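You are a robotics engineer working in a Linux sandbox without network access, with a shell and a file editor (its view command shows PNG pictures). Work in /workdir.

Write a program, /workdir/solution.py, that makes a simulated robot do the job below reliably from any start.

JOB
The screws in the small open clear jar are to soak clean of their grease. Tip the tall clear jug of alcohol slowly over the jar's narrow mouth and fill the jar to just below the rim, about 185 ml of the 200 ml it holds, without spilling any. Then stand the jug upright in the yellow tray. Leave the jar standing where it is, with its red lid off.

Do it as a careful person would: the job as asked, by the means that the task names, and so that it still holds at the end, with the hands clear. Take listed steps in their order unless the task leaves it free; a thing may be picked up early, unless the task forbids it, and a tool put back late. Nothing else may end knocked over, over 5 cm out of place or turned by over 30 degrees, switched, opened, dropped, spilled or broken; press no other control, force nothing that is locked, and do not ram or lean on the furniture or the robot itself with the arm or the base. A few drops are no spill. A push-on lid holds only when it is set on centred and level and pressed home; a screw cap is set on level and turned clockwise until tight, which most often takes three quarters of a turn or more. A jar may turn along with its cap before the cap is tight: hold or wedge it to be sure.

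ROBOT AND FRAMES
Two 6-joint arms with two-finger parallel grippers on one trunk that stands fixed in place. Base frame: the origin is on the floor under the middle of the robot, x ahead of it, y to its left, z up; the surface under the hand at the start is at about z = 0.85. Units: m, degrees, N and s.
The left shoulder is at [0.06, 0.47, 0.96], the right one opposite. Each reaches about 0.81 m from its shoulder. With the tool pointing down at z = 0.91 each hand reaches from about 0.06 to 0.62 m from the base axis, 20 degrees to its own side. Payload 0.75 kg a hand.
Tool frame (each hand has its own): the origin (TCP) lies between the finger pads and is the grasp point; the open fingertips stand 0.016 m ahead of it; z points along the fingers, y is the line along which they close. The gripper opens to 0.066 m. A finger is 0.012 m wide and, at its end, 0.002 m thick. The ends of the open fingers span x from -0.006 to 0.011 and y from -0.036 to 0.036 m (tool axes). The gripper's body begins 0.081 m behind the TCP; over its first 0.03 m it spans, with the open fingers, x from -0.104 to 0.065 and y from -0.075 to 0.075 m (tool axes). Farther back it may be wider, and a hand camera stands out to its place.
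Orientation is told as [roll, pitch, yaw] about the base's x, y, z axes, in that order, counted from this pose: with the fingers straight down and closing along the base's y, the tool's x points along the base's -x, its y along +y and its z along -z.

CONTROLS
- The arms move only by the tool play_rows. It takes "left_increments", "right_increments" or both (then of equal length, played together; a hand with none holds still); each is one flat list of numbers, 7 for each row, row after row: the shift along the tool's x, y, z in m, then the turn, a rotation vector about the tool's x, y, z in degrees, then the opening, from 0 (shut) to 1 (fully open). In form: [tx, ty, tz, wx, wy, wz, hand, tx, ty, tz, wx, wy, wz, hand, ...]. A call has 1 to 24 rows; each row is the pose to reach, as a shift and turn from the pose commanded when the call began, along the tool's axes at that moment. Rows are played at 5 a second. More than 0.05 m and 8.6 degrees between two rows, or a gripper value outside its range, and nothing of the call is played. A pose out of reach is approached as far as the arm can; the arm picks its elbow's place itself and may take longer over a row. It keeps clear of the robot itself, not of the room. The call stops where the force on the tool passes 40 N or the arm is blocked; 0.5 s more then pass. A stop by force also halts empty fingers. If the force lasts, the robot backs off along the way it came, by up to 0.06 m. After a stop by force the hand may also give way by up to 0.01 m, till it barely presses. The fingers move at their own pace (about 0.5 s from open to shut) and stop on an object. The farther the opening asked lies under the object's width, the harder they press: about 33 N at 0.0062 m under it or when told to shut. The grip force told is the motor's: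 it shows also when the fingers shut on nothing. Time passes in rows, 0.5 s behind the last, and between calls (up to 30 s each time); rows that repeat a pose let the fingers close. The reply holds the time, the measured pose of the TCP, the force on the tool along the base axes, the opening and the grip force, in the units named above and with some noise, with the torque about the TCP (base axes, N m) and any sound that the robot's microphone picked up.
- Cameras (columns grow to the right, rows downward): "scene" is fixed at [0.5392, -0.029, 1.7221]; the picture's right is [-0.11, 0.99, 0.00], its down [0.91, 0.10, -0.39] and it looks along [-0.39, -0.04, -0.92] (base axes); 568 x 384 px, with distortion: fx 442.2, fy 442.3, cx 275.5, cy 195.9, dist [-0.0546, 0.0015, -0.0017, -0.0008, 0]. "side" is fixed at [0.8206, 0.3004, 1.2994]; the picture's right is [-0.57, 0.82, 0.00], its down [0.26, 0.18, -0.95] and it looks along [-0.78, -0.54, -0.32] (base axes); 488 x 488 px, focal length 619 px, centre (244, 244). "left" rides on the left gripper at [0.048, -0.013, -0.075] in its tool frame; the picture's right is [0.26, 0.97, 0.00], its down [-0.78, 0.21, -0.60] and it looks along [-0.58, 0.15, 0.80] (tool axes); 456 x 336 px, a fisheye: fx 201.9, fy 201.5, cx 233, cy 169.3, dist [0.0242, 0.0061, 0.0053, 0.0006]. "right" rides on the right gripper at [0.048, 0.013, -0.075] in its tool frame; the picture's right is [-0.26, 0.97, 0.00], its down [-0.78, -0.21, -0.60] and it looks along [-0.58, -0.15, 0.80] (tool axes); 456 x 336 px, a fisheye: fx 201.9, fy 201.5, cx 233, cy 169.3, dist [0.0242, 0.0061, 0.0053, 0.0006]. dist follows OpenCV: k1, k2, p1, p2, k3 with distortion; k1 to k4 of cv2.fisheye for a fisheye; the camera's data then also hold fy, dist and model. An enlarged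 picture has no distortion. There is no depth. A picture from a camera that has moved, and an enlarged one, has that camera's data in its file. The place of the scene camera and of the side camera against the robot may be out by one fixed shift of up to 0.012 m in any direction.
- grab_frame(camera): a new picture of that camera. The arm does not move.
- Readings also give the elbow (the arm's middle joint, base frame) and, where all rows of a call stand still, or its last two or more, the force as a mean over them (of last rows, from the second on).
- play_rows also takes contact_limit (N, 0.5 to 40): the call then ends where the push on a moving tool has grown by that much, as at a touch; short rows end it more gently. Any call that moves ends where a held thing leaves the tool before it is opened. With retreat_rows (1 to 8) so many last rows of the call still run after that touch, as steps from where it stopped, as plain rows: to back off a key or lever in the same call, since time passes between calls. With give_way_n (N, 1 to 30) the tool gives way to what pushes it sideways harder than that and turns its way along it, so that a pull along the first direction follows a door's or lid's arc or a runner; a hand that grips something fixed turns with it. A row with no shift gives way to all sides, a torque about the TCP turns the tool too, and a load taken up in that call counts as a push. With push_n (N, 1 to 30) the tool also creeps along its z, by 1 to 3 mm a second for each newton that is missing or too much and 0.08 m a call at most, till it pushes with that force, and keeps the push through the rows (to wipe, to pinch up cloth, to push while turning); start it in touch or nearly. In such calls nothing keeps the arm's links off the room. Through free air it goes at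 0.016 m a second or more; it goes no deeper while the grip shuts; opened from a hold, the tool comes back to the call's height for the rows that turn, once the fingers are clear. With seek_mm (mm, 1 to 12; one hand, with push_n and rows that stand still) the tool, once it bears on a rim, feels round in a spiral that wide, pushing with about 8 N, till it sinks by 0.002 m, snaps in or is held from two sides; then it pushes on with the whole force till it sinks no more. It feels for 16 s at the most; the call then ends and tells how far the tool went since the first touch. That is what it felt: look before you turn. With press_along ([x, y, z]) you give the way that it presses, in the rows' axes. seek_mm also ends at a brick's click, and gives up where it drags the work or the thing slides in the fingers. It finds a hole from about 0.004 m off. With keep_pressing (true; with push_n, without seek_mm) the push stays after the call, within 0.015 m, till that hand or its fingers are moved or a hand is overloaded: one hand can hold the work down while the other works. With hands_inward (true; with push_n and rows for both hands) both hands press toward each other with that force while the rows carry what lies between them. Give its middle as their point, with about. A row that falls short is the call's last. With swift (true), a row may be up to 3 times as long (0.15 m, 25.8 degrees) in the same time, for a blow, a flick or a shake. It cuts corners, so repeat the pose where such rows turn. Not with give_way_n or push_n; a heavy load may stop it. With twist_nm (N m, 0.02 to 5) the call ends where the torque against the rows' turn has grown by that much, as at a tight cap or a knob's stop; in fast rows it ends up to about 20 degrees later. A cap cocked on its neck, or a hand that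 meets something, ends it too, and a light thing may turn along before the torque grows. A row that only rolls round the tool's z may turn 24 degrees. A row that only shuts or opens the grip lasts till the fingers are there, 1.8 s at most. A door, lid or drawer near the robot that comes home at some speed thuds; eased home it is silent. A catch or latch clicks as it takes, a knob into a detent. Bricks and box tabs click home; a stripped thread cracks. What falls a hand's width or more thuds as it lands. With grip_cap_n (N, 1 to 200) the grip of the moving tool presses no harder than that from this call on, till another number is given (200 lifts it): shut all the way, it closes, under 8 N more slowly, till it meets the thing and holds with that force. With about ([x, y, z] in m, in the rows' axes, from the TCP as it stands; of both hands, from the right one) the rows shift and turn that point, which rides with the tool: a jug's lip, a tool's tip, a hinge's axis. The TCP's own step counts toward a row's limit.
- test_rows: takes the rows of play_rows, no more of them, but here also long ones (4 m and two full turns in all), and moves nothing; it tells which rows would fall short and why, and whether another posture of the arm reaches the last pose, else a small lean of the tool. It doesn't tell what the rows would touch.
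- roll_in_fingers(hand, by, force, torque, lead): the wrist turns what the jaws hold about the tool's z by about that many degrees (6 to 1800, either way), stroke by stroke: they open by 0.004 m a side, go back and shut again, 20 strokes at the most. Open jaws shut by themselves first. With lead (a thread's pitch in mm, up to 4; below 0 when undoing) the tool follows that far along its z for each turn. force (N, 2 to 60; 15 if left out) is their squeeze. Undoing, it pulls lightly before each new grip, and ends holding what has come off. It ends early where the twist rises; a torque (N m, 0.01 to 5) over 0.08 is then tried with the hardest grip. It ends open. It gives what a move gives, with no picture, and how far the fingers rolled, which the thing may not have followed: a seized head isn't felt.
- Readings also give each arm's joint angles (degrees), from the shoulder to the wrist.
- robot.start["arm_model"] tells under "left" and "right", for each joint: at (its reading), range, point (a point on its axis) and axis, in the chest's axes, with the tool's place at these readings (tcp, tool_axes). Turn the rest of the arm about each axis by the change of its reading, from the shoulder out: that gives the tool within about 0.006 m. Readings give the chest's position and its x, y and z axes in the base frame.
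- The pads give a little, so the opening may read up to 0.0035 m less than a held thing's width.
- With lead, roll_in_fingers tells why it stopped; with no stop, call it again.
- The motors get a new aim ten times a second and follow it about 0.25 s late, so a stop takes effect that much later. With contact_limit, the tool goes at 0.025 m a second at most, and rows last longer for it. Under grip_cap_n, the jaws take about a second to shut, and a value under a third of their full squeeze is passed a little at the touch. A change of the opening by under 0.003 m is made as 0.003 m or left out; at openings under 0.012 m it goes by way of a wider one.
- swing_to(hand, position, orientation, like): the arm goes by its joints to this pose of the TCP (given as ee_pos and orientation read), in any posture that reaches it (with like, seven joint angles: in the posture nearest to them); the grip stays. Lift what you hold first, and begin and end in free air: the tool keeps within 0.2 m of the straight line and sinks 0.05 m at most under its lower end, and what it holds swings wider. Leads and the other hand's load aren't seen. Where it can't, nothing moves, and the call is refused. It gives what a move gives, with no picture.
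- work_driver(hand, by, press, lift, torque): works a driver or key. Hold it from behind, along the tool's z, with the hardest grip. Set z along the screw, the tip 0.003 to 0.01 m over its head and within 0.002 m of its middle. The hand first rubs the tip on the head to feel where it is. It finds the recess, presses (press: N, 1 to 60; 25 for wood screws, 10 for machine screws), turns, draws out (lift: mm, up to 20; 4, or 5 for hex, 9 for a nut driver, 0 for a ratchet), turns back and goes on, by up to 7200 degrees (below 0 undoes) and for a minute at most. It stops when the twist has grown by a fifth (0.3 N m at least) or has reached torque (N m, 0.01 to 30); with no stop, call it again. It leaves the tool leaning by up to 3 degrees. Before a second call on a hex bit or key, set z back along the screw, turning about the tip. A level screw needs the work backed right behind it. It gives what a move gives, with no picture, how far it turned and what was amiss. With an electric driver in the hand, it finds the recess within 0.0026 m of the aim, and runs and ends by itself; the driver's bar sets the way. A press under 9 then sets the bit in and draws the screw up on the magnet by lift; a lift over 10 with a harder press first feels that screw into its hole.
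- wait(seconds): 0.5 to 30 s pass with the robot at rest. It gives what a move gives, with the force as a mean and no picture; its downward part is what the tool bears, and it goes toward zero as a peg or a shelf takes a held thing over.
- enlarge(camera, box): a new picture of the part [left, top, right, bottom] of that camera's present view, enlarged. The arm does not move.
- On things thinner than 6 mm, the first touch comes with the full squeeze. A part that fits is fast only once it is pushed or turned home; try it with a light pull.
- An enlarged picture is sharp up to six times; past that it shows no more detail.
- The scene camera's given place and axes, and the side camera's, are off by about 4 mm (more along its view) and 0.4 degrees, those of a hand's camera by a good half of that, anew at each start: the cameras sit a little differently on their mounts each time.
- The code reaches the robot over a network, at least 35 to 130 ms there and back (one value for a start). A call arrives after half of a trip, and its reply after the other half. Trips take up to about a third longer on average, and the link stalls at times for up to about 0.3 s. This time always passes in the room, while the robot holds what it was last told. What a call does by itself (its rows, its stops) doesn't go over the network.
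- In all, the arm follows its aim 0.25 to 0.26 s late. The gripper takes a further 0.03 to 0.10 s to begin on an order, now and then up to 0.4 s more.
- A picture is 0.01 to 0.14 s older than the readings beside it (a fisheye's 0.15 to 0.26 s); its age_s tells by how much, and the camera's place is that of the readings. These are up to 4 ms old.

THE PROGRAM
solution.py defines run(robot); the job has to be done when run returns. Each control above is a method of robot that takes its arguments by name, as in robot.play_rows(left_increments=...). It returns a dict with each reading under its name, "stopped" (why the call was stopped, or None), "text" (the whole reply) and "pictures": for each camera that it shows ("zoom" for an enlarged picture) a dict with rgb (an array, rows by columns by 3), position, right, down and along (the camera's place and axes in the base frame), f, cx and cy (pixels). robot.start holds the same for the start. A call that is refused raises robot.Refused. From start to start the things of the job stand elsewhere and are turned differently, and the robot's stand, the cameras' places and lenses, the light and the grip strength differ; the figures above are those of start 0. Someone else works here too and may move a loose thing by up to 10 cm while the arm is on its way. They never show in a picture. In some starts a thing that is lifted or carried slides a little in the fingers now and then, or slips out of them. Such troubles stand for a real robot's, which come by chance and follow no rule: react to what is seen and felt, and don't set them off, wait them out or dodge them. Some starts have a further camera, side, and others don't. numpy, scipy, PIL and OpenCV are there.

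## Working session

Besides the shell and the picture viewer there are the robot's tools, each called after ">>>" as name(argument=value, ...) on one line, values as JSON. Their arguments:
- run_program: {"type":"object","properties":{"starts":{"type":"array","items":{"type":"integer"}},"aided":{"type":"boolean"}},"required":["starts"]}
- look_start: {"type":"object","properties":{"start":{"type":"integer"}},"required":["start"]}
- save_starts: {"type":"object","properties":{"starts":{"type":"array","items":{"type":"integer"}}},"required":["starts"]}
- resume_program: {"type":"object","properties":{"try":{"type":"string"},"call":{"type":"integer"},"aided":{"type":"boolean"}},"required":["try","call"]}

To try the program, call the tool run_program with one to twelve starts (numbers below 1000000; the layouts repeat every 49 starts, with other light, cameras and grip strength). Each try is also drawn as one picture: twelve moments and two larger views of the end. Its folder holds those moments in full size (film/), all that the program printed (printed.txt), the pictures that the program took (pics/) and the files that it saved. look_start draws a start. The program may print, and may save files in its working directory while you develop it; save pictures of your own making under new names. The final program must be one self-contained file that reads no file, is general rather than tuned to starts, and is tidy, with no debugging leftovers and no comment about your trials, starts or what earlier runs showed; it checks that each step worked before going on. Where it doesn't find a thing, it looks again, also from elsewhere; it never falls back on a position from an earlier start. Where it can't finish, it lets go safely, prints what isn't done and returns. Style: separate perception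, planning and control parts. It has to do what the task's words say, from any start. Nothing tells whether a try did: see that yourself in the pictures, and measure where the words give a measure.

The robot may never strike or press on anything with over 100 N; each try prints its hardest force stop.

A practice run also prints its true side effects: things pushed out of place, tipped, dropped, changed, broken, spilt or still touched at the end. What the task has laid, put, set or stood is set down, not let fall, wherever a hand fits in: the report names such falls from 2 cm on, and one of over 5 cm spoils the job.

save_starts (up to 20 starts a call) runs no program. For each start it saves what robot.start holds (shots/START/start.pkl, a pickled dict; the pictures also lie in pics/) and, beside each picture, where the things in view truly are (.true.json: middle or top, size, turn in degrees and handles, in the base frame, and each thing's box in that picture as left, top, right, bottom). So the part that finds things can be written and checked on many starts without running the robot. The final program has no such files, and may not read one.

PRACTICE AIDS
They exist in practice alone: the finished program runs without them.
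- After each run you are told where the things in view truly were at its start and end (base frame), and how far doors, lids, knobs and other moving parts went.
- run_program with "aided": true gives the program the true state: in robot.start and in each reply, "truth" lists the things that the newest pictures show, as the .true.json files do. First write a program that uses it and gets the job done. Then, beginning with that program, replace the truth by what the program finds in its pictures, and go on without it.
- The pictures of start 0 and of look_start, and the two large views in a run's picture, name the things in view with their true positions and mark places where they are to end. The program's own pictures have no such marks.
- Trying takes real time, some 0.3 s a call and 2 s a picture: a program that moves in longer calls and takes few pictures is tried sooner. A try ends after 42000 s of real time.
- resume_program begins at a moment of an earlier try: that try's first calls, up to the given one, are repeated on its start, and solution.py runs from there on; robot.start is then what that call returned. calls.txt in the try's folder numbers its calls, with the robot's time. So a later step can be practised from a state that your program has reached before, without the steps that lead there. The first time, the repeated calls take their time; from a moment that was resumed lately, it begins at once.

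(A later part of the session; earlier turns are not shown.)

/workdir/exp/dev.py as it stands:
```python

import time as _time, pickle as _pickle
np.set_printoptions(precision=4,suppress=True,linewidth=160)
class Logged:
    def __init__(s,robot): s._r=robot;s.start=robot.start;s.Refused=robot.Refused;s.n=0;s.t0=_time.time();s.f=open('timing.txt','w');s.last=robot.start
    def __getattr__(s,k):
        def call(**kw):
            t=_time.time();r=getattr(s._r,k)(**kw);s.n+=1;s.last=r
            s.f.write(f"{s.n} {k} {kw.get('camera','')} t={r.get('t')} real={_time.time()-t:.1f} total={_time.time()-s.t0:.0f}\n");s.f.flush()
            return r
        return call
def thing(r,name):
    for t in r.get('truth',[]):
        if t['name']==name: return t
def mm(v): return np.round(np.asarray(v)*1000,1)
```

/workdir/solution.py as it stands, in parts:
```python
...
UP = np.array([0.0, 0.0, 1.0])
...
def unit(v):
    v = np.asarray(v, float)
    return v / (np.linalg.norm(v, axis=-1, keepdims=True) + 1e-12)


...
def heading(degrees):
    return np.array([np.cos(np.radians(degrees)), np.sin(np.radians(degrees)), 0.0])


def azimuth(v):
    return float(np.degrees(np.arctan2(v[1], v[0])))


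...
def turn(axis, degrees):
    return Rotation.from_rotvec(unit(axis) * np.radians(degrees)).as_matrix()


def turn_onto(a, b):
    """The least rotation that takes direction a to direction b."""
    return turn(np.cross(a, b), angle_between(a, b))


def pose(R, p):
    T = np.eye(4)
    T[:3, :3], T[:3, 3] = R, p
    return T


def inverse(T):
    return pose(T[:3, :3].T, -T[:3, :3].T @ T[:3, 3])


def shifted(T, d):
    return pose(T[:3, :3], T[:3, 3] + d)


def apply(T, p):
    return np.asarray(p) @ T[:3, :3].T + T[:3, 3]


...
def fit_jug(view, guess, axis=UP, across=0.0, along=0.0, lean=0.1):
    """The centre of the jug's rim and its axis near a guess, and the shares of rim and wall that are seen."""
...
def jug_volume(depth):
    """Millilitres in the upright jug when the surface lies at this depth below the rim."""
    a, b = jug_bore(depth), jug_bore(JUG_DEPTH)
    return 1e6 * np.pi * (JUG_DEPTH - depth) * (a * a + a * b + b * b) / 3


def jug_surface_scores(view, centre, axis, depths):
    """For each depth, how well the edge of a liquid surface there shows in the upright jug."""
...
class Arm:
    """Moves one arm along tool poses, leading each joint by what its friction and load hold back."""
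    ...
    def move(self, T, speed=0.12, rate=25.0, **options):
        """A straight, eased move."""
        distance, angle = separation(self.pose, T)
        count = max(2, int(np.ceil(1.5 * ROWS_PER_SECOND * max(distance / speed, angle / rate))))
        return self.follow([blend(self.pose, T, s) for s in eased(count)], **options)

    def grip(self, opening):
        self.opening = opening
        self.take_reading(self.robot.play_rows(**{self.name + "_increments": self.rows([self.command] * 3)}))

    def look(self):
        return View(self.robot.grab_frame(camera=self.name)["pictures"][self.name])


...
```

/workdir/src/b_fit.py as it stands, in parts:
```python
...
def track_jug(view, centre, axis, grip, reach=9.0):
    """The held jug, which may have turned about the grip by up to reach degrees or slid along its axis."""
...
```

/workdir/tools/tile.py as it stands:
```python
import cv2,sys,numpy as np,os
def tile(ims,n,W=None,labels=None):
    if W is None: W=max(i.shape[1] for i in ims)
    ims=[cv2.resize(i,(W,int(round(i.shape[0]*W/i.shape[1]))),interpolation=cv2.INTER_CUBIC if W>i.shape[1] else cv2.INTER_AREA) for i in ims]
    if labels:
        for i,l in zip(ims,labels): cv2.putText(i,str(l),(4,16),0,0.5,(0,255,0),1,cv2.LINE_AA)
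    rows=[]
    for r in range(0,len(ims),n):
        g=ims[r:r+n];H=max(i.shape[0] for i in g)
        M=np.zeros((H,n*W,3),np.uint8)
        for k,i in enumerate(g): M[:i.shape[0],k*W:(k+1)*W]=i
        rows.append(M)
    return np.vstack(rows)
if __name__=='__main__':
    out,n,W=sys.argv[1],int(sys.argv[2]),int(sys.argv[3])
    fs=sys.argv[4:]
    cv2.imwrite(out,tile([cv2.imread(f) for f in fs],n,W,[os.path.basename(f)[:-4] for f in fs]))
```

```bash
cd /workdir; ls runs/006_start0 runs/006_start0/pics runs/006_start0/film; cat runs/006_start0/printed.txt; cat tools/lib.py tools/zooms.py tools/list.py; python3 tools/list.py
```

```text
runs/006_start0:
calls.txt
film
film.png
pics
printed.txt
solution.py
timing.txt

runs/006_start0/film:
00_0s.png
01_7s.png
02_13s.png
03_19s.png
04_25s.png
05_31s.png
06_37s.png
07_43s.png
08_48s.png
09_54s.png
10_59s.png
11_59s.png

runs/006_start0/pics:
000_left.json
000_left.png
000_right.json
000_right.png
000_scene.json
000_scene.png
000_side.json
000_side.png
002_left.json
002_left.png
003_zoom.json
003_zoom.png
006_right.json
006_right.png
011_right.json
011_right.png
016_right.json
016_right.png
019_right.json
019_right.png
021_right.json
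021_right.png
022_zoom.json
022_zoom.png
024_zoom.json
024_zoom.png
027_zoom.json
027_zoom.png
029_zoom.json
029_zoom.png
031_zoom.json
031_zoom.png
034_zoom.json
034_zoom.png
036_zoom.json
036_zoom.png
038_zoom.json
038_zoom.png
041_zoom.json
041_zoom.png
043_zoom.json
043_zoom.png
045_zoom.json
045_zoom.png
046_right.json
046_right.png
050_zoom.json
050_zoom.png
051_right.json
051_right.png
055_zoom.json
055_zoom.png
056_right.json
056_right.png
058_zoom.json
058_zoom.png
060_zoom.json
060_zoom.png
061_zoom.json
061_zoom.png
062_zoom.json
062_zoom.png
064_right.json
064_right.png
obs ring [  8.1 -10.6   1.6] [-0.025   0.0091  0.9996] 0.75
obs ring [ 8.2 -4.   5.9] [-0.007   0.0081  0.9999] 1.0
above t 7.4 err [-1.5 -1.4  0.6] 0.3 sag [ 0.1 -0.3 -0.4 -0.4 -0.   0.2]
jug [2.6 7.9 2.7] [-0.051   0.0199  0.9985] 0.8888888888888888 0.9230769230769231
V0 270.6334299857603 0.49597025
at t 9.6 err [0.9 0.2 1.4] 0.2 sag [ 0.1 -0.3 -0.1 -0.4 -0.2  0.5]
gap 0.005
lift t 13.5 err [  0.1   0.5 -10.5] 1.2 sag [ 0.1 -1.4 -0.2 -0.4 -0.3 -0.1]
in hand [-3.1  1.   6. ] [-0.1425  0.0944  0.9853] 0.5138888888888888 0.9230769230769231 {'name': 'alcohol jug', 'centre': [0.439, -0.111, 0.964], 'size': [0.084, 0.082, 0.12], 'yaw': 135.0, 'tilt': 7, 'foot_top_z': [0.899, 1.029]}
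near t 19.1 err [-1.2 -0.8  4.2] 0.7 sag [-0.2 -1.3  0.3  0.3 -1.  -0.1]
30 t 22.1 err [ 4.4 -0.   0.2] 1.0 sag [-0.  -1.1 -0.1  0.7 -0.   0.1]
ring [ 8.  10.3 -1.2] [-0.0613  0.0093  0.9981] 0.7638888888888888
start 46.612318118934404 end 70.79546269097797
over t 24.6 err [-0.3 -0.8 -0.2] 0.3 sag [-0.1 -1.  -0.2  1.  -0.1 -0. ]
ring [-2.3 -1.7 -5.3] 0.6111111111111112
('tilt 43.3 lip', array([ 6.9,  1.9, 53.2]))
low t 26.3 err [0.7 0.8 0.7] 0.3 sag [-0.1 -1.1  0.2  1.1 -0.   0. ]
ring [-2.5 -0.6 -0.4] 0.5416666666666666
('tilt 46.5 lip', array([ 7.4,  2.5, 33.8]))
28.6 aim 49.6 29.8 ('tilt 49.8 lip', array([ 5.4, -0.8, 29. ]))
30.7 aim 52.6 27.1 ('tilt 52.6 lip', array([ 3.8,  1.8, 28. ]))
32.7 aim 55.6 24.6 ('tilt 55.6 lip', array([ 6.9, -1.4, 25.7]))
34.8 aim 58.6 22.3 ('tilt 58.4 lip', array([ 4.3,  0.4, 22. ]))
36.9 aim 61.6 20.2 ('tilt 61.9 lip', array([ 4.7,  0. , 21.2]))
38.9 aim 64.6 18.2 ('tilt 64.4 lip', array([ 5.4,  0.1, 17. ]))
41.0 aim 67.6 16.2 ('tilt 67.7 lip', array([ 4.8, -0.3, 16. ]))
43.0 aim 70.6 14.4 ('tilt 70.7 lip', array([ 6.1,  0.4, 15.3]))
45.0 aim 70.8 14.3 ('tilt 71.4 lip', array([ 1.6, -1.3,  9.4]))
ring [-3.8 -0.3 -2.4] 0.5694444444444444
47.2 ('tilt 71.5 lip', array([ 4.5,  0.6, 11.5])) 71
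ring [-0.4 -0.1  1.5] 0.5833333333333334
50.6 ('tilt 71.9 lip', array([ 6.5,  2. , 13.3])) 72
ring [-0.2  0.3 -1.5] 0.4583333333333333
54.0 ('tilt 73.8 lip', array([ 3.8, -1.5, 12. ])) 74
55.5 ('tilt 61.1 lip', array([ 5.5,  0.5, 18.1]))
in hand [ 0.6 -0.2 -0.3] [-0.049   0.0209  0.9986] [-0.0498  0.0244  0.9985] 0.5277777777777778 0.8846153846153846
V1 92.56193903967909 0.26176384
import glob,json,sys,pickle,time,os
sys.path.insert(0,'/workdir/tools')
from tile import tile
exec(''.join(open(f).read() for f in sorted(glob.glob('/workdir/src/*.py'))))
np.set_printoptions(precision=4,suppress=True,linewidth=170)
def load(f):
    p=json.load(open(f[:-4]+'.json'));p['rgb']=cv2.imread(f)[:,:,::-1].copy();return View(p)
def draw(v,sets,k=2,box=None,gain=1.0,rad=4):
    im=cv2.resize(np.clip(v.rgb[:,:,::-1]*gain,0,255).astype(np.uint8),None,fx=k,fy=k,interpolation=cv2.INTER_CUBIC)
    cols=[(0,255,0),(255,255,0),(0,255,255),(255,0,255),(255,128,0),(0,128,255)]
    for i,X in enumerate(sets):
        for a,b in (v.project(X) if np.shape(X)[-1]==3 else np.array(X)).reshape(-1,2):
            if abs(a)<5000 and abs(b)<5000: cv2.circle(im,(int(round((a*k-.5)*4)),int(round((b*k-.5)*4))),rad,cols[i%6],-1,cv2.LINE_AA,2)
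    if box: im=im[int(box[1]*k):int(box[3]*k),int(box[0]*k):int(box[2]*k)]
    return np.ascontiguousarray(im)
import sys,glob,cv2,os,numpy as np
sys.path.insert(0,'/workdir/tools')
from tile import tile
fs=[f for d in sys.argv[3:] for f in (sorted(glob.glob(d+'/pics/*zoom.png')) if os.path.isdir(d) else [d])]
ims=[]
for f in fs:
    i=cv2.imread(f)
    if i.shape[1]==456: i=i[::-1,::-1]
    ims.append(np.clip(i*(150/np.percentile(i,80)),0,255).astype(np.uint8))
cv2.imwrite('/workdir/my/a.png',tile(ims,int(sys.argv[1]),int(sys.argv[2]),[os.path.basename(f)[:3] for f in fs]))
import pickle,json,glob,os,sys
for s in sorted(int(os.path.basename(p)) for p in glob.glob('shots/*')):
    d=pickle.load(open(f'shots/{s}/start.pkl','rb'))
    T={}
    for f in glob.glob(f'shots/{s}/pics/*.true.json'):
        for t in json.load(open(f))['things']:
            T[t['name']]=t
    j=T.get('alcohol jug');r=T.get('screw jar');k=T.get('kitting tray');l=T.get('lid')
    print(s,list(d['pictures'].keys())[3:],'jug',j and (j['centre'],j['size'],j['yaw']),'jar',r and (r['centre'],r['size']),'tray',k and (k['centre'],k['size'],k['yaw']),'lid',l and l['centre'][:2], 'sh',d['arm_model']['left']['point'][1],d['chest position'])
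0 ['side'] jug ([0.435, -0.108, 0.91], [0.084, 0.082, 0.12], 132.0) jar ([0.347, 0.03, 0.891], [0.066, 0.066, 0.083]) tray ([0.275, -0.119, 0.865], [0.2, 0.14, 0.03], -90.0) lid [0.35, 0.25] sh [0.06, 0.47, 0.0] [0.0001, -0.0, 0.9601]
1 ['side'] jug ([0.422, -0.201, 0.91], [0.084, 0.082, 0.12], -5.0) jar ([0.498, 0.016, 0.891], [0.066, 0.066, 0.083]) tray ([0.35, 0.047, 0.865], [0.2, 0.14, 0.03], 88.0) lid [0.35, 0.25] sh [0.06, 0.47, 0.0] [-0.0, 0.0002, 0.9601]
2 ['side'] jug ([0.454, -0.27, 0.91], [0.084, 0.082, 0.12], -97.0) jar ([0.455, 0.001, 0.891], [0.066, 0.066, 0.083]) tray ([0.325, -0.133, 0.865], [0.2, 0.14, 0.03], -90.0) lid [0.4, 0.3] sh [0.06, 0.47, 0.0] [-0.0002, 0.0001, 0.96]
3 ['side'] jug ([0.423, -0.183, 0.91], [0.084, 0.082, 0.12], 179.0) jar ([0.468, 0.099, 0.891], [0.066, 0.066, 0.083]) tray ([0.281, -0.109, 0.865], [0.2, 0.14, 0.03], 95.0) lid [0.35, 0.25] sh [0.06, 0.47, 0.0] [0.0, 0.0002, 0.96]
4 ['side'] jug ([0.425, -0.221, 0.91], [0.084, 0.082, 0.12], -38.0) jar ([0.405, -0.068, 0.891], [0.066, 0.066, 0.083]) tray ([0.275, -0.118, 0.865], [0.2, 0.14, 0.03], -90.0) lid [0.35, 0.25] sh [0.06, 0.47, 0.0] [0.0001, -0.0001, 0.9599]
5 ['side'] jug ([0.479, 0.14, 0.91], [0.084, 0.082, 0.12], 44.0) jar ([0.505, 0.257, 0.891], [0.066, 0.066, 0.083]) tray ([0.322, 0.053, 0.865], [0.2, 0.14, 0.03], -91.0) lid [0.4, 0.3] sh [0.06, 0.47, 0.0] [0.0, 0.0, 0.96]
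6 ['side'] jug ([0.42, -0.307, 0.91], [0.084, 0.082, 0.12], -24.0) jar ([0.453, -0.137, 0.891], [0.066, 0.066, 0.083]) tray ([0.275, -0.243, 0.865], [0.2, 0.14, 0.03], -90.0) lid [0.35, 0.2] sh [0.06, 0.47, 0.0] [-0.0001, 0.0, 0.9599]
7 ['side'] jug ([0.495, 0.007, 0.91], [0.084, 0.082, 0.12], -77.0) jar ([0.549, 0.185, 0.891], [0.066, 0.066, 0.083]) tray ([0.342, 0.069, 0.865], [0.2, 0.14, 0.03], -98.0) lid [0.35, 0.25] sh [0.06, 0.47, 0.0] [-0.0001, -0.0, 0.9599]
8 ['side'] jug ([0.416, -0.075, 0.91], [0.084, 0.082, 0.12], -74.0) jar ([0.479, 0.207, 0.891], [0.066, 0.066, 0.083]) tray ([0.275, 0.057, 0.865], [0.2, 0.14, 0.03], -90.0) lid [0.35, 0.2] sh [0.06, 0.47, 0.0] [0.0002, -0.0001, 0.96]
9 ['side'] jug ([0.438, -0.329, 0.91], [0.084, 0.082, 0.12], 31.0) jar ([0.42, -0.069, 0.891], [0.066, 0.066, 0.083]) tray ([0.287, -0.263, 0.865], [0.2, 0.14, 0.03], -96.0) lid [0.35, 0.25] sh [0.06, 0.47, 0.0] [-0.0001, 0.0, 0.9599]
10 ['side'] jug ([0.442, -0.185, 0.91], [0.084, 0.082, 0.12], 89.0) jar ([0.467, 0.115, 0.891], [0.066, 0.066, 0.083]) tray ([0.275, -0.001, 0.865], [0.2, 0.14, 0.03], -90.0) lid [0.35, 0.15] sh [0.06, 0.47, 0.0] [-0.0001, 0.0, 0.9599]
11 ['side'] jug ([0.446, -0.08, 0.91], [0.084, 0.082, 0.12], 24.0) jar ([0.483, 0.048, 0.891], [0.066, 0.066, 0.083]) tray ([0.275, -0.019, 0.865], [0.2, 0.14, 0.03], -90.0) lid [0.35, 0.3] sh [0.06, 0.47, 0.0] [0.0002, 0.0, 0.9599]
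12 ['side'] jug ([0.343, -0.074, 0.91], [0.084, 0.082, 0.12], 72.0) jar ([0.454, 0.209, 0.891], [0.066, 0.066, 0.083]) tray ([0.295, 0.122, 0.865], [0.2, 0.14, 0.03], -92.0) lid [0.35, 0.3] sh [0.06, 0.47, 0.0] [0.0002, -0.0, 0.9601]
13 ['side'] jug ([0.493, -0.143, 0.91], [0.084, 0.082, 0.12], -26.0) jar ([0.436, -0.03, 0.891], [0.066, 0.066, 0.083]) tray ([0.325, -0.222, 0.865], [0.2, 0.14, 0.03], -90.0) lid [0.4, 0.2] sh [0.06, 0.47, 0.0] [-0.0001, 0.0001, 0.9601]
14 ['side'] jug ([0.3, -0.205, 0.91], [0.084, 0.082, 0.12], 101.0) jar ([0.472, 0.083, 0.891], [0.066, 0.066, 0.083]) tray ([0.287, -0.022, 0.865], [0.2, 0.14, 0.03], 82.0) lid [0.35, 0.2] sh [0.06, 0.47, 0.0] [-0.0, 0.0, 0.96]
15 ['side'] jug ([0.43, -0.359, 0.91], [0.084, 0.082, 0.12], -179.0) jar ([0.472, -0.041, 0.891], [0.066, 0.066, 0.083]) tray ([0.301, -0.123, 0.865], [0.2, 0.14, 0.03], 94.0) lid [0.35, 0.2] sh [0.06, 0.47, 0.0] [0.0001, -0.0, 0.9601]
16 ['side'] jug ([0.457, -0.112, 0.91], [0.084, 0.082, 0.12], -8.0) jar ([0.447, 0.007, 0.891], [0.066, 0.066, 0.083]) tray ([0.273, 0.059, 0.865], [0.2, 0.14, 0.03], 91.0) lid [0.35, 0.25] sh [0.06, 0.47, 0.0] [0.0001, 0.0, 0.96]
17 ['side'] jug ([0.482, 0.003, 0.91], [0.084, 0.082, 0.12], 162.0) jar ([0.449, 0.124, 0.891], [0.066, 0.066, 0.083]) tray ([0.325, 0.055, 0.865], [0.2, 0.14, 0.03], -90.0) lid [0.4, 0.5] sh [0.06, 0.47, 0.0] [0.0002, -0.0001, 0.9601]
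18 ['side'] jug ([0.487, -0.298, 0.91], [0.084, 0.082, 0.12], 85.0) jar ([0.385, -0.062, 0.891], [0.066, 0.066, 0.083]) tray ([0.325, -0.217, 0.865], [0.2, 0.14, 0.03], -90.0) lid [0.4, 0.25] sh [0.06, 0.47, 0.0] [-0.0001, 0.0001, 0.9599]
19 ['side'] jug ([0.454, -0.387, 0.91], [0.084, 0.082, 0.12], -173.0) jar ([0.447, -0.089, 0.891], [0.066, 0.066, 0.083]) tray ([0.325, -0.231, 0.865], [0.2, 0.14, 0.03], -90.0) lid [0.4, 0.25] sh [0.06, 0.47, 0.0] [-0.0, -0.0002, 0.9599]
20 ['side'] jug ([0.422, -0.208, 0.91], [0.084, 0.082, 0.12], -109.0) jar ([0.396, 0.015, 0.891], [0.066, 0.066, 0.083]) tray ([0.275, -0.126, 0.865], [0.2, 0.14, 0.03], -90.0) lid [0.35, 0.25] sh [0.06, 0.47, 0.0] [-0.0001, -0.0001, 0.9598]
21 ['side'] jug ([0.489, -0.188, 0.91], [0.084, 0.082, 0.12], -79.0) jar ([0.491, -0.014, 0.891], [0.066, 0.066, 0.083]) tray ([0.351, 0.007, 0.865], [0.2, 0.14, 0.03], -88.0) lid [0.4, 0.2] sh [0.06, 0.47, 0.0] [-0.0, 0.0002, 0.96]
22 ['side'] jug ([0.471, -0.259, 0.91], [0.084, 0.082, 0.12], -110.0) jar ([0.468, 0.1, 0.891], [0.066, 0.066, 0.083]) tray ([0.407, -0.09, 0.865], [0.2, 0.14, 0.03], 18.0) lid [0.4, 0.25] sh [0.06, 0.47, 0.0] [-0.0001, -0.0001, 0.9601]
23 ['side'] jug ([0.426, -0.225, 0.91], [0.084, 0.082, 0.12], -8.0) jar ([0.429, 0.09, 0.891], [0.066, 0.066, 0.083]) tray ([0.275, -0.103, 0.865], [0.2, 0.14, 0.03], -90.0) lid [0.35, 0.3] sh [0.06, 0.47, 0.0] [0.0001, -0.0001, 0.9601]
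24 ['side'] jug ([0.416, -0.123, 0.91], [0.084, 0.082, 0.12], 173.0) jar ([0.464, 0.04, 0.891], [0.066, 0.066, 0.083]) tray ([0.275, -0.113, 0.865], [0.2, 0.14, 0.03], -90.0) lid [0.35, 0.25] sh [0.06, 0.47, 0.0] [0.0, 0.0, 0.96]
25 ['side'] jug ([0.442, -0.126, 0.91], [0.084, 0.082, 0.12], 124.0) jar ([0.436, 0.044, 0.891], [0.066, 0.066, 0.083]) tray ([0.275, 0.011, 0.865], [0.2, 0.14, 0.03], -90.0) lid [0.35, 0.25] sh [0.06, 0.47, 0.0] [-0.0001, 0.0, 0.9599]
26 ['side'] jug ([0.453, -0.231, 0.91], [0.084, 0.082, 0.12], 89.0) jar ([0.457, -0.109, 0.891], [0.066, 0.066, 0.083]) tray ([0.275, -0.155, 0.865], [0.2, 0.14, 0.03], -90.0) lid [0.35, 0.25] sh [0.06, 0.47, 0.0] [0.0002, 0.0001, 0.96]
27 ['side'] jug ([0.402, -0.328, 0.91], [0.084, 0.082, 0.12], 46.0) jar ([0.528, -0.049, 0.891], [0.066, 0.066, 0.083]) tray ([0.351, -0.151, 0.865], [0.2, 0.14, 0.03], 91.0) lid [0.4, 0.2] sh [0.06, 0.47, 0.0] [0.0001, 0.0001, 0.9599]
28 ['side'] jug ([0.401, -0.178, 0.91], [0.084, 0.082, 0.12], -134.0) jar ([0.479, 0.173, 0.891], [0.066, 0.066, 0.083]) tray ([0.319, 0.043, 0.865], [0.2, 0.14, 0.03], 69.0) lid [0.35, 0.3] sh [0.06, 0.47, 0.0] [0.0, -0.0001, 0.9599]
29 ['side'] jug ([0.427, -0.183, 0.91], [0.084, 0.082, 0.12], -38.0) jar ([0.446, 0.027, 0.891], [0.066, 0.066, 0.083]) tray ([0.275, -0.11, 0.865], [0.2, 0.14, 0.03], -90.0) lid [0.35, 0.3] sh [0.06, 0.47, 0.0] [-0.0, -0.0, 0.9601]
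30 ['side'] jug ([0.47, -0.149, 0.91], [0.084, 0.082, 0.12], -18.0) jar ([0.395, 0.078, 0.891], [0.066, 0.066, 0.083]) tray ([0.326, -0.101, 0.865], [0.2, 0.14, 0.03], -92.0) lid [0.4, 0.25] sh [0.06, 0.47, 0.0] [0.0001, 0.0, 0.9598]
31 ['side'] jug ([0.476, -0.266, 0.91], [0.084, 0.082, 0.12], -62.0) jar ([0.48, -0.118, 0.891], [0.066, 0.066, 0.083]) tray ([0.325, -0.213, 0.865], [0.2, 0.14, 0.03], -90.0) lid [0.4, 0.25] sh [0.06, 0.47, 0.0] [0.0, 0.0001, 0.9599]
32 ['side'] jug ([0.453, -0.081, 0.91], [0.084, 0.082, 0.12], -106.0) jar ([0.463, 0.062, 0.891], [0.066, 0.066, 0.083]) tray ([0.292, -0.056, 0.865], [0.2, 0.14, 0.03], -91.0) lid [0.35, 0.15] sh [0.06, 0.47, 0.0] [-0.0001, 0.0, 0.9599]
33 ['side'] jug ([0.439, -0.272, 0.91], [0.084, 0.082, 0.12], 138.0) jar ([0.383, 0.02, 0.891], [0.066, 0.066, 0.083]) tray ([0.275, -0.165, 0.865], [0.2, 0.14, 0.03], -90.0) lid [0.35, 0.25] sh [0.06, 0.47, 0.0] [-0.0001, 0.0001, 0.96]
34 ['side'] jug ([0.343, -0.148, 0.91], [0.084, 0.082, 0.12], -176.0) jar ([0.417, 0.133, 0.891], [0.066, 0.066, 0.083]) tray ([0.278, 0.02, 0.865], [0.2, 0.14, 0.03], 91.0) lid [0.35, 0.25] sh [0.06, 0.47, 0.0] [-0.0002, -0.0, 0.9599]
35 ['side'] jug ([0.443, -0.109, 0.91], [0.084, 0.082, 0.12], 16.0) jar ([0.413, 0.108, 0.891], [0.066, 0.066, 0.083]) tray ([0.275, 0.005, 0.865], [0.2, 0.14, 0.03], -90.0) lid [0.35, 0.25] sh [0.06, 0.47, 0.0] [-0.0001, -0.0001, 0.9599]
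36 ['side'] jug ([0.45, -0.071, 0.91], [0.084, 0.082, 0.12], 16.0) jar ([0.437, 0.196, 0.891], [0.066, 0.066, 0.083]) tray ([0.278, -0.053, 0.865], [0.2, 0.14, 0.03], -86.0) lid [0.35, 0.2] sh [0.06, 0.47, 0.0] [-0.0, 0.0001, 0.9602]
37 ['side'] jug ([0.438, -0.101, 0.91], [0.084, 0.082, 0.12], 7.0) jar ([0.47, 0.074, 0.891], [0.066, 0.066, 0.083]) tray ([0.275, -0.063, 0.865], [0.2, 0.14, 0.03], -90.0) lid [0.35, 0.15] sh [0.06, 0.47, 0.0] [0.0, 0.0, 0.9598]
38 ['side'] jug ([0.429, -0.179, 0.91], [0.084, 0.082, 0.12], -87.0) jar ([0.502, 0.183, 0.891], [0.066, 0.066, 0.083]) tray ([0.321, -0.004, 0.865], [0.2, 0.14, 0.03], 88.0) lid [0.4, 0.25] sh [0.06, 0.47, 0.0] [0.0, 0.0001, 0.96]
```

View /workdir/start0/pics/000_scene.png

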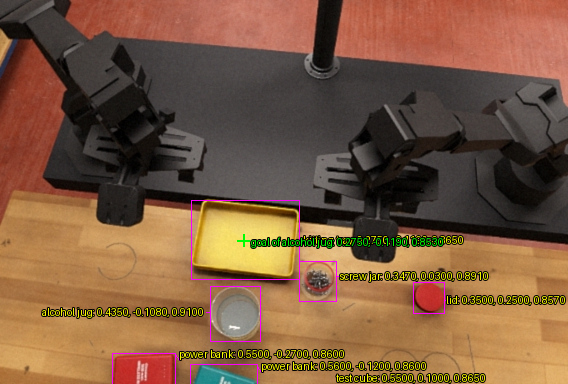

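```bash
cd /workdir; python3 tools/zooms.py 6 300 runs/006_start0
```

```text
(no output)
```

View /workdir/my/a.png

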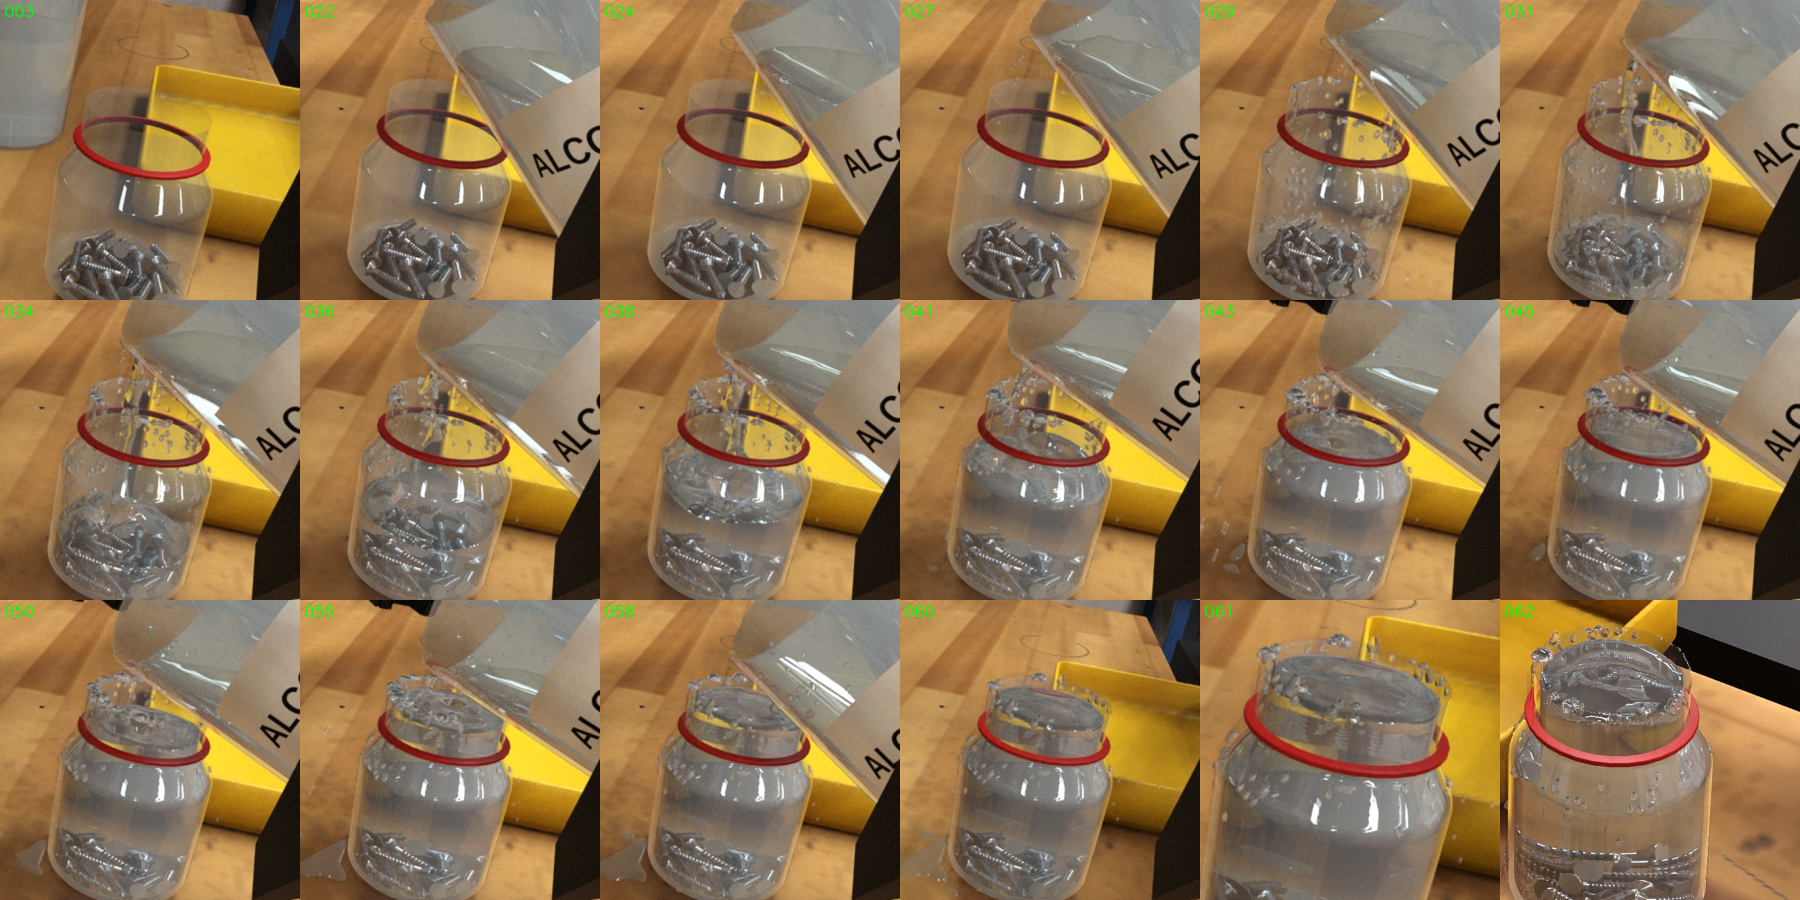

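View /workdir/runs/006_start0/film.png

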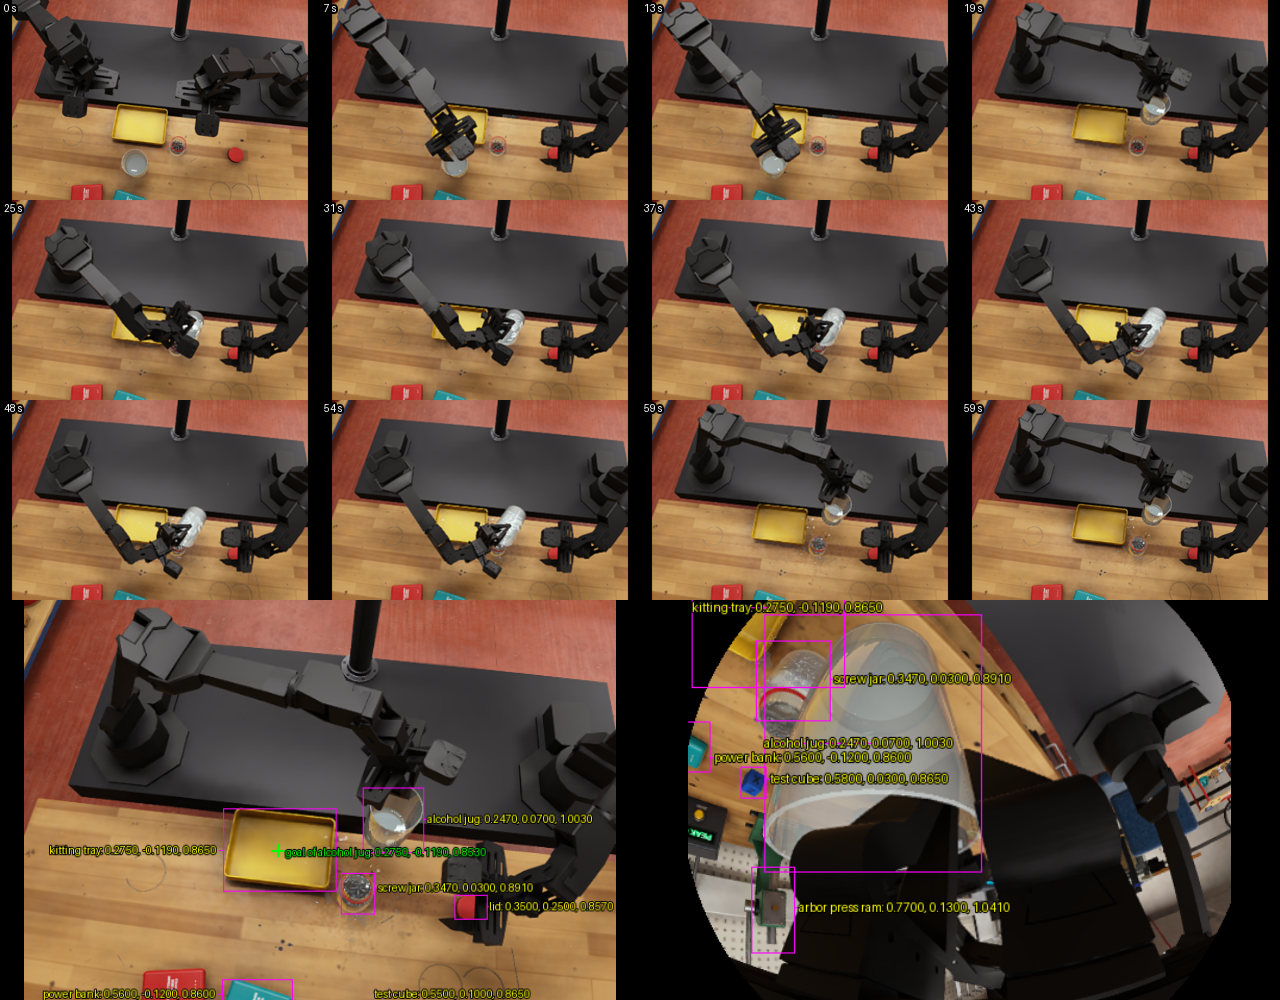

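```bash
cd /workdir; cat > exp/e4.py <<'EOF'
def grasp_pose(c,up,hd,side,lean,depth=0.016):
    t=heading(hd);y=np.cross(UP,t);n=-side*y
    z=-UP*np.cos(np.radians(lean))+t*np.sin(np.radians(lean))
    R=turn(np.cross(UP,n),2.4)@np.column_stack([np.cross(y,z),y,z]);A=turn_onto(UP,up)
    return pose(A@R,c+A@(n*(0.040-depth*0.042)-UP*depth))
def run(robot):
    robot=Logged(robot);s=robot.start
    import os;print(os.getcwd())
    jug=np.array(thing(s,'alcohol jug')['centre'])+[0,0,0.06]
    H=Arm(robot,'right')
    trials=[(0,0.022),(30,0.022),(15,0.022),(0,0.010)]
    k=int(abs(s['pictures']['scene']['position'][0])*1e4)%4;trials=trials[k:]+trials[:k]
    for lean,depth in trials:
        hd=azimuth(jug-H.links.shoulder);H.opening=0.7
        T=shifted(grasp_pose(jug,UP,hd,-1,lean,depth),[0,0,0.06]);H.move(T,0.2,35)
        v=H.look();c,a,q=fit_jug(v,jug,UP,0.02,0.02);up=a
        d=np.arange(0.02,0.1,0.0005);sc=jug_surface_scores(v,c,a,d)
        print('== lean',lean,'depth',depth,'jug',mm(c-jug),a,'q %.2f'%q,'V0 %.0f %.2f'%(jug_volume(d[sc.argmax()]),sc.max()))
        T=grasp_pose(c,a,hd,-1,lean,depth);H.move(T,0.08)
        B=inverse(H.pose);x=unit(c-T[:3,3]);x=unit(x-(x@a)*a);F=B[:3,:3]@np.column_stack([x,np.cross(a,x),a])
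        st={'c':apply(B,c),'a':B[:3,:3]@a};c0=st['c'].copy()
        def track(tag):
            v=H.look();c,a,q=track_jug(v,apply(H.pose,st['c']),H.pose[:3,:3]@st['a'],H.pose[:3,3])
            B=inverse(H.pose);st['c']=apply(B,c);st['a']=B[:3,:3]@a
            print('%-6s'%tag,'centre',mm((st['c']-c0)@F),'axis',np.round(np.degrees(st['a']@F)[:2],1),'q %.2f'%q,'gap',H.gap,'true tilt',thing(robot.last,'alcohol jug')['tilt'],'F',H.force)
        track('open');H.grip(0.3);H.grip(0.0);track('shut')
        ground=H.pose.copy();cg=apply(H.pose,st['c'])
        def tool(th,z):
            a=st['a'];x=unit(st['c']-(st['c']@a)*a);held=pose(np.column_stack([x,np.cross(a,x),a]),st['c'])
            p=turn_onto(UP,up)@heading(hd-90);l=np.cross(up,p);R=turn(l,th)@np.column_stack([p,l,up])
            foot=cg-0.12*up+0.036*p+z*up-p*0.04*np.sin(np.radians(th))
            return pose(R,foot-R[:,0]*0.036+R[:,2]*0.12)@inverse(held)
        H.move(shifted(H.pose,[0,0,0.05]),0.05);track('lift')
        for th in (0,22,34,44):
            H.move(tool(th,0.05),0.08,15);track(str(th))
        H.move(tool(0,0.03),0.08,20);track('back')
        T=tool(0,-0.008);r=H.move(T,0.02,contact_limit=4.0);print('down',r,mm(H.pose[:3,3]-T[:3,3]));track('down')
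        H.grip(0.3);H.grip(0.7);H.move(shifted(H.pose,[0,0,0.06]),0.08)
        H.look();t=thing(robot.last,'alcohol jug');print(t,H.time);jug=np.array(t['centre'])+[0,0,0.06]
EOF
cat src/*.py exp/dev.py exp/e4.py > solution.py
```

```text
(no output)
```

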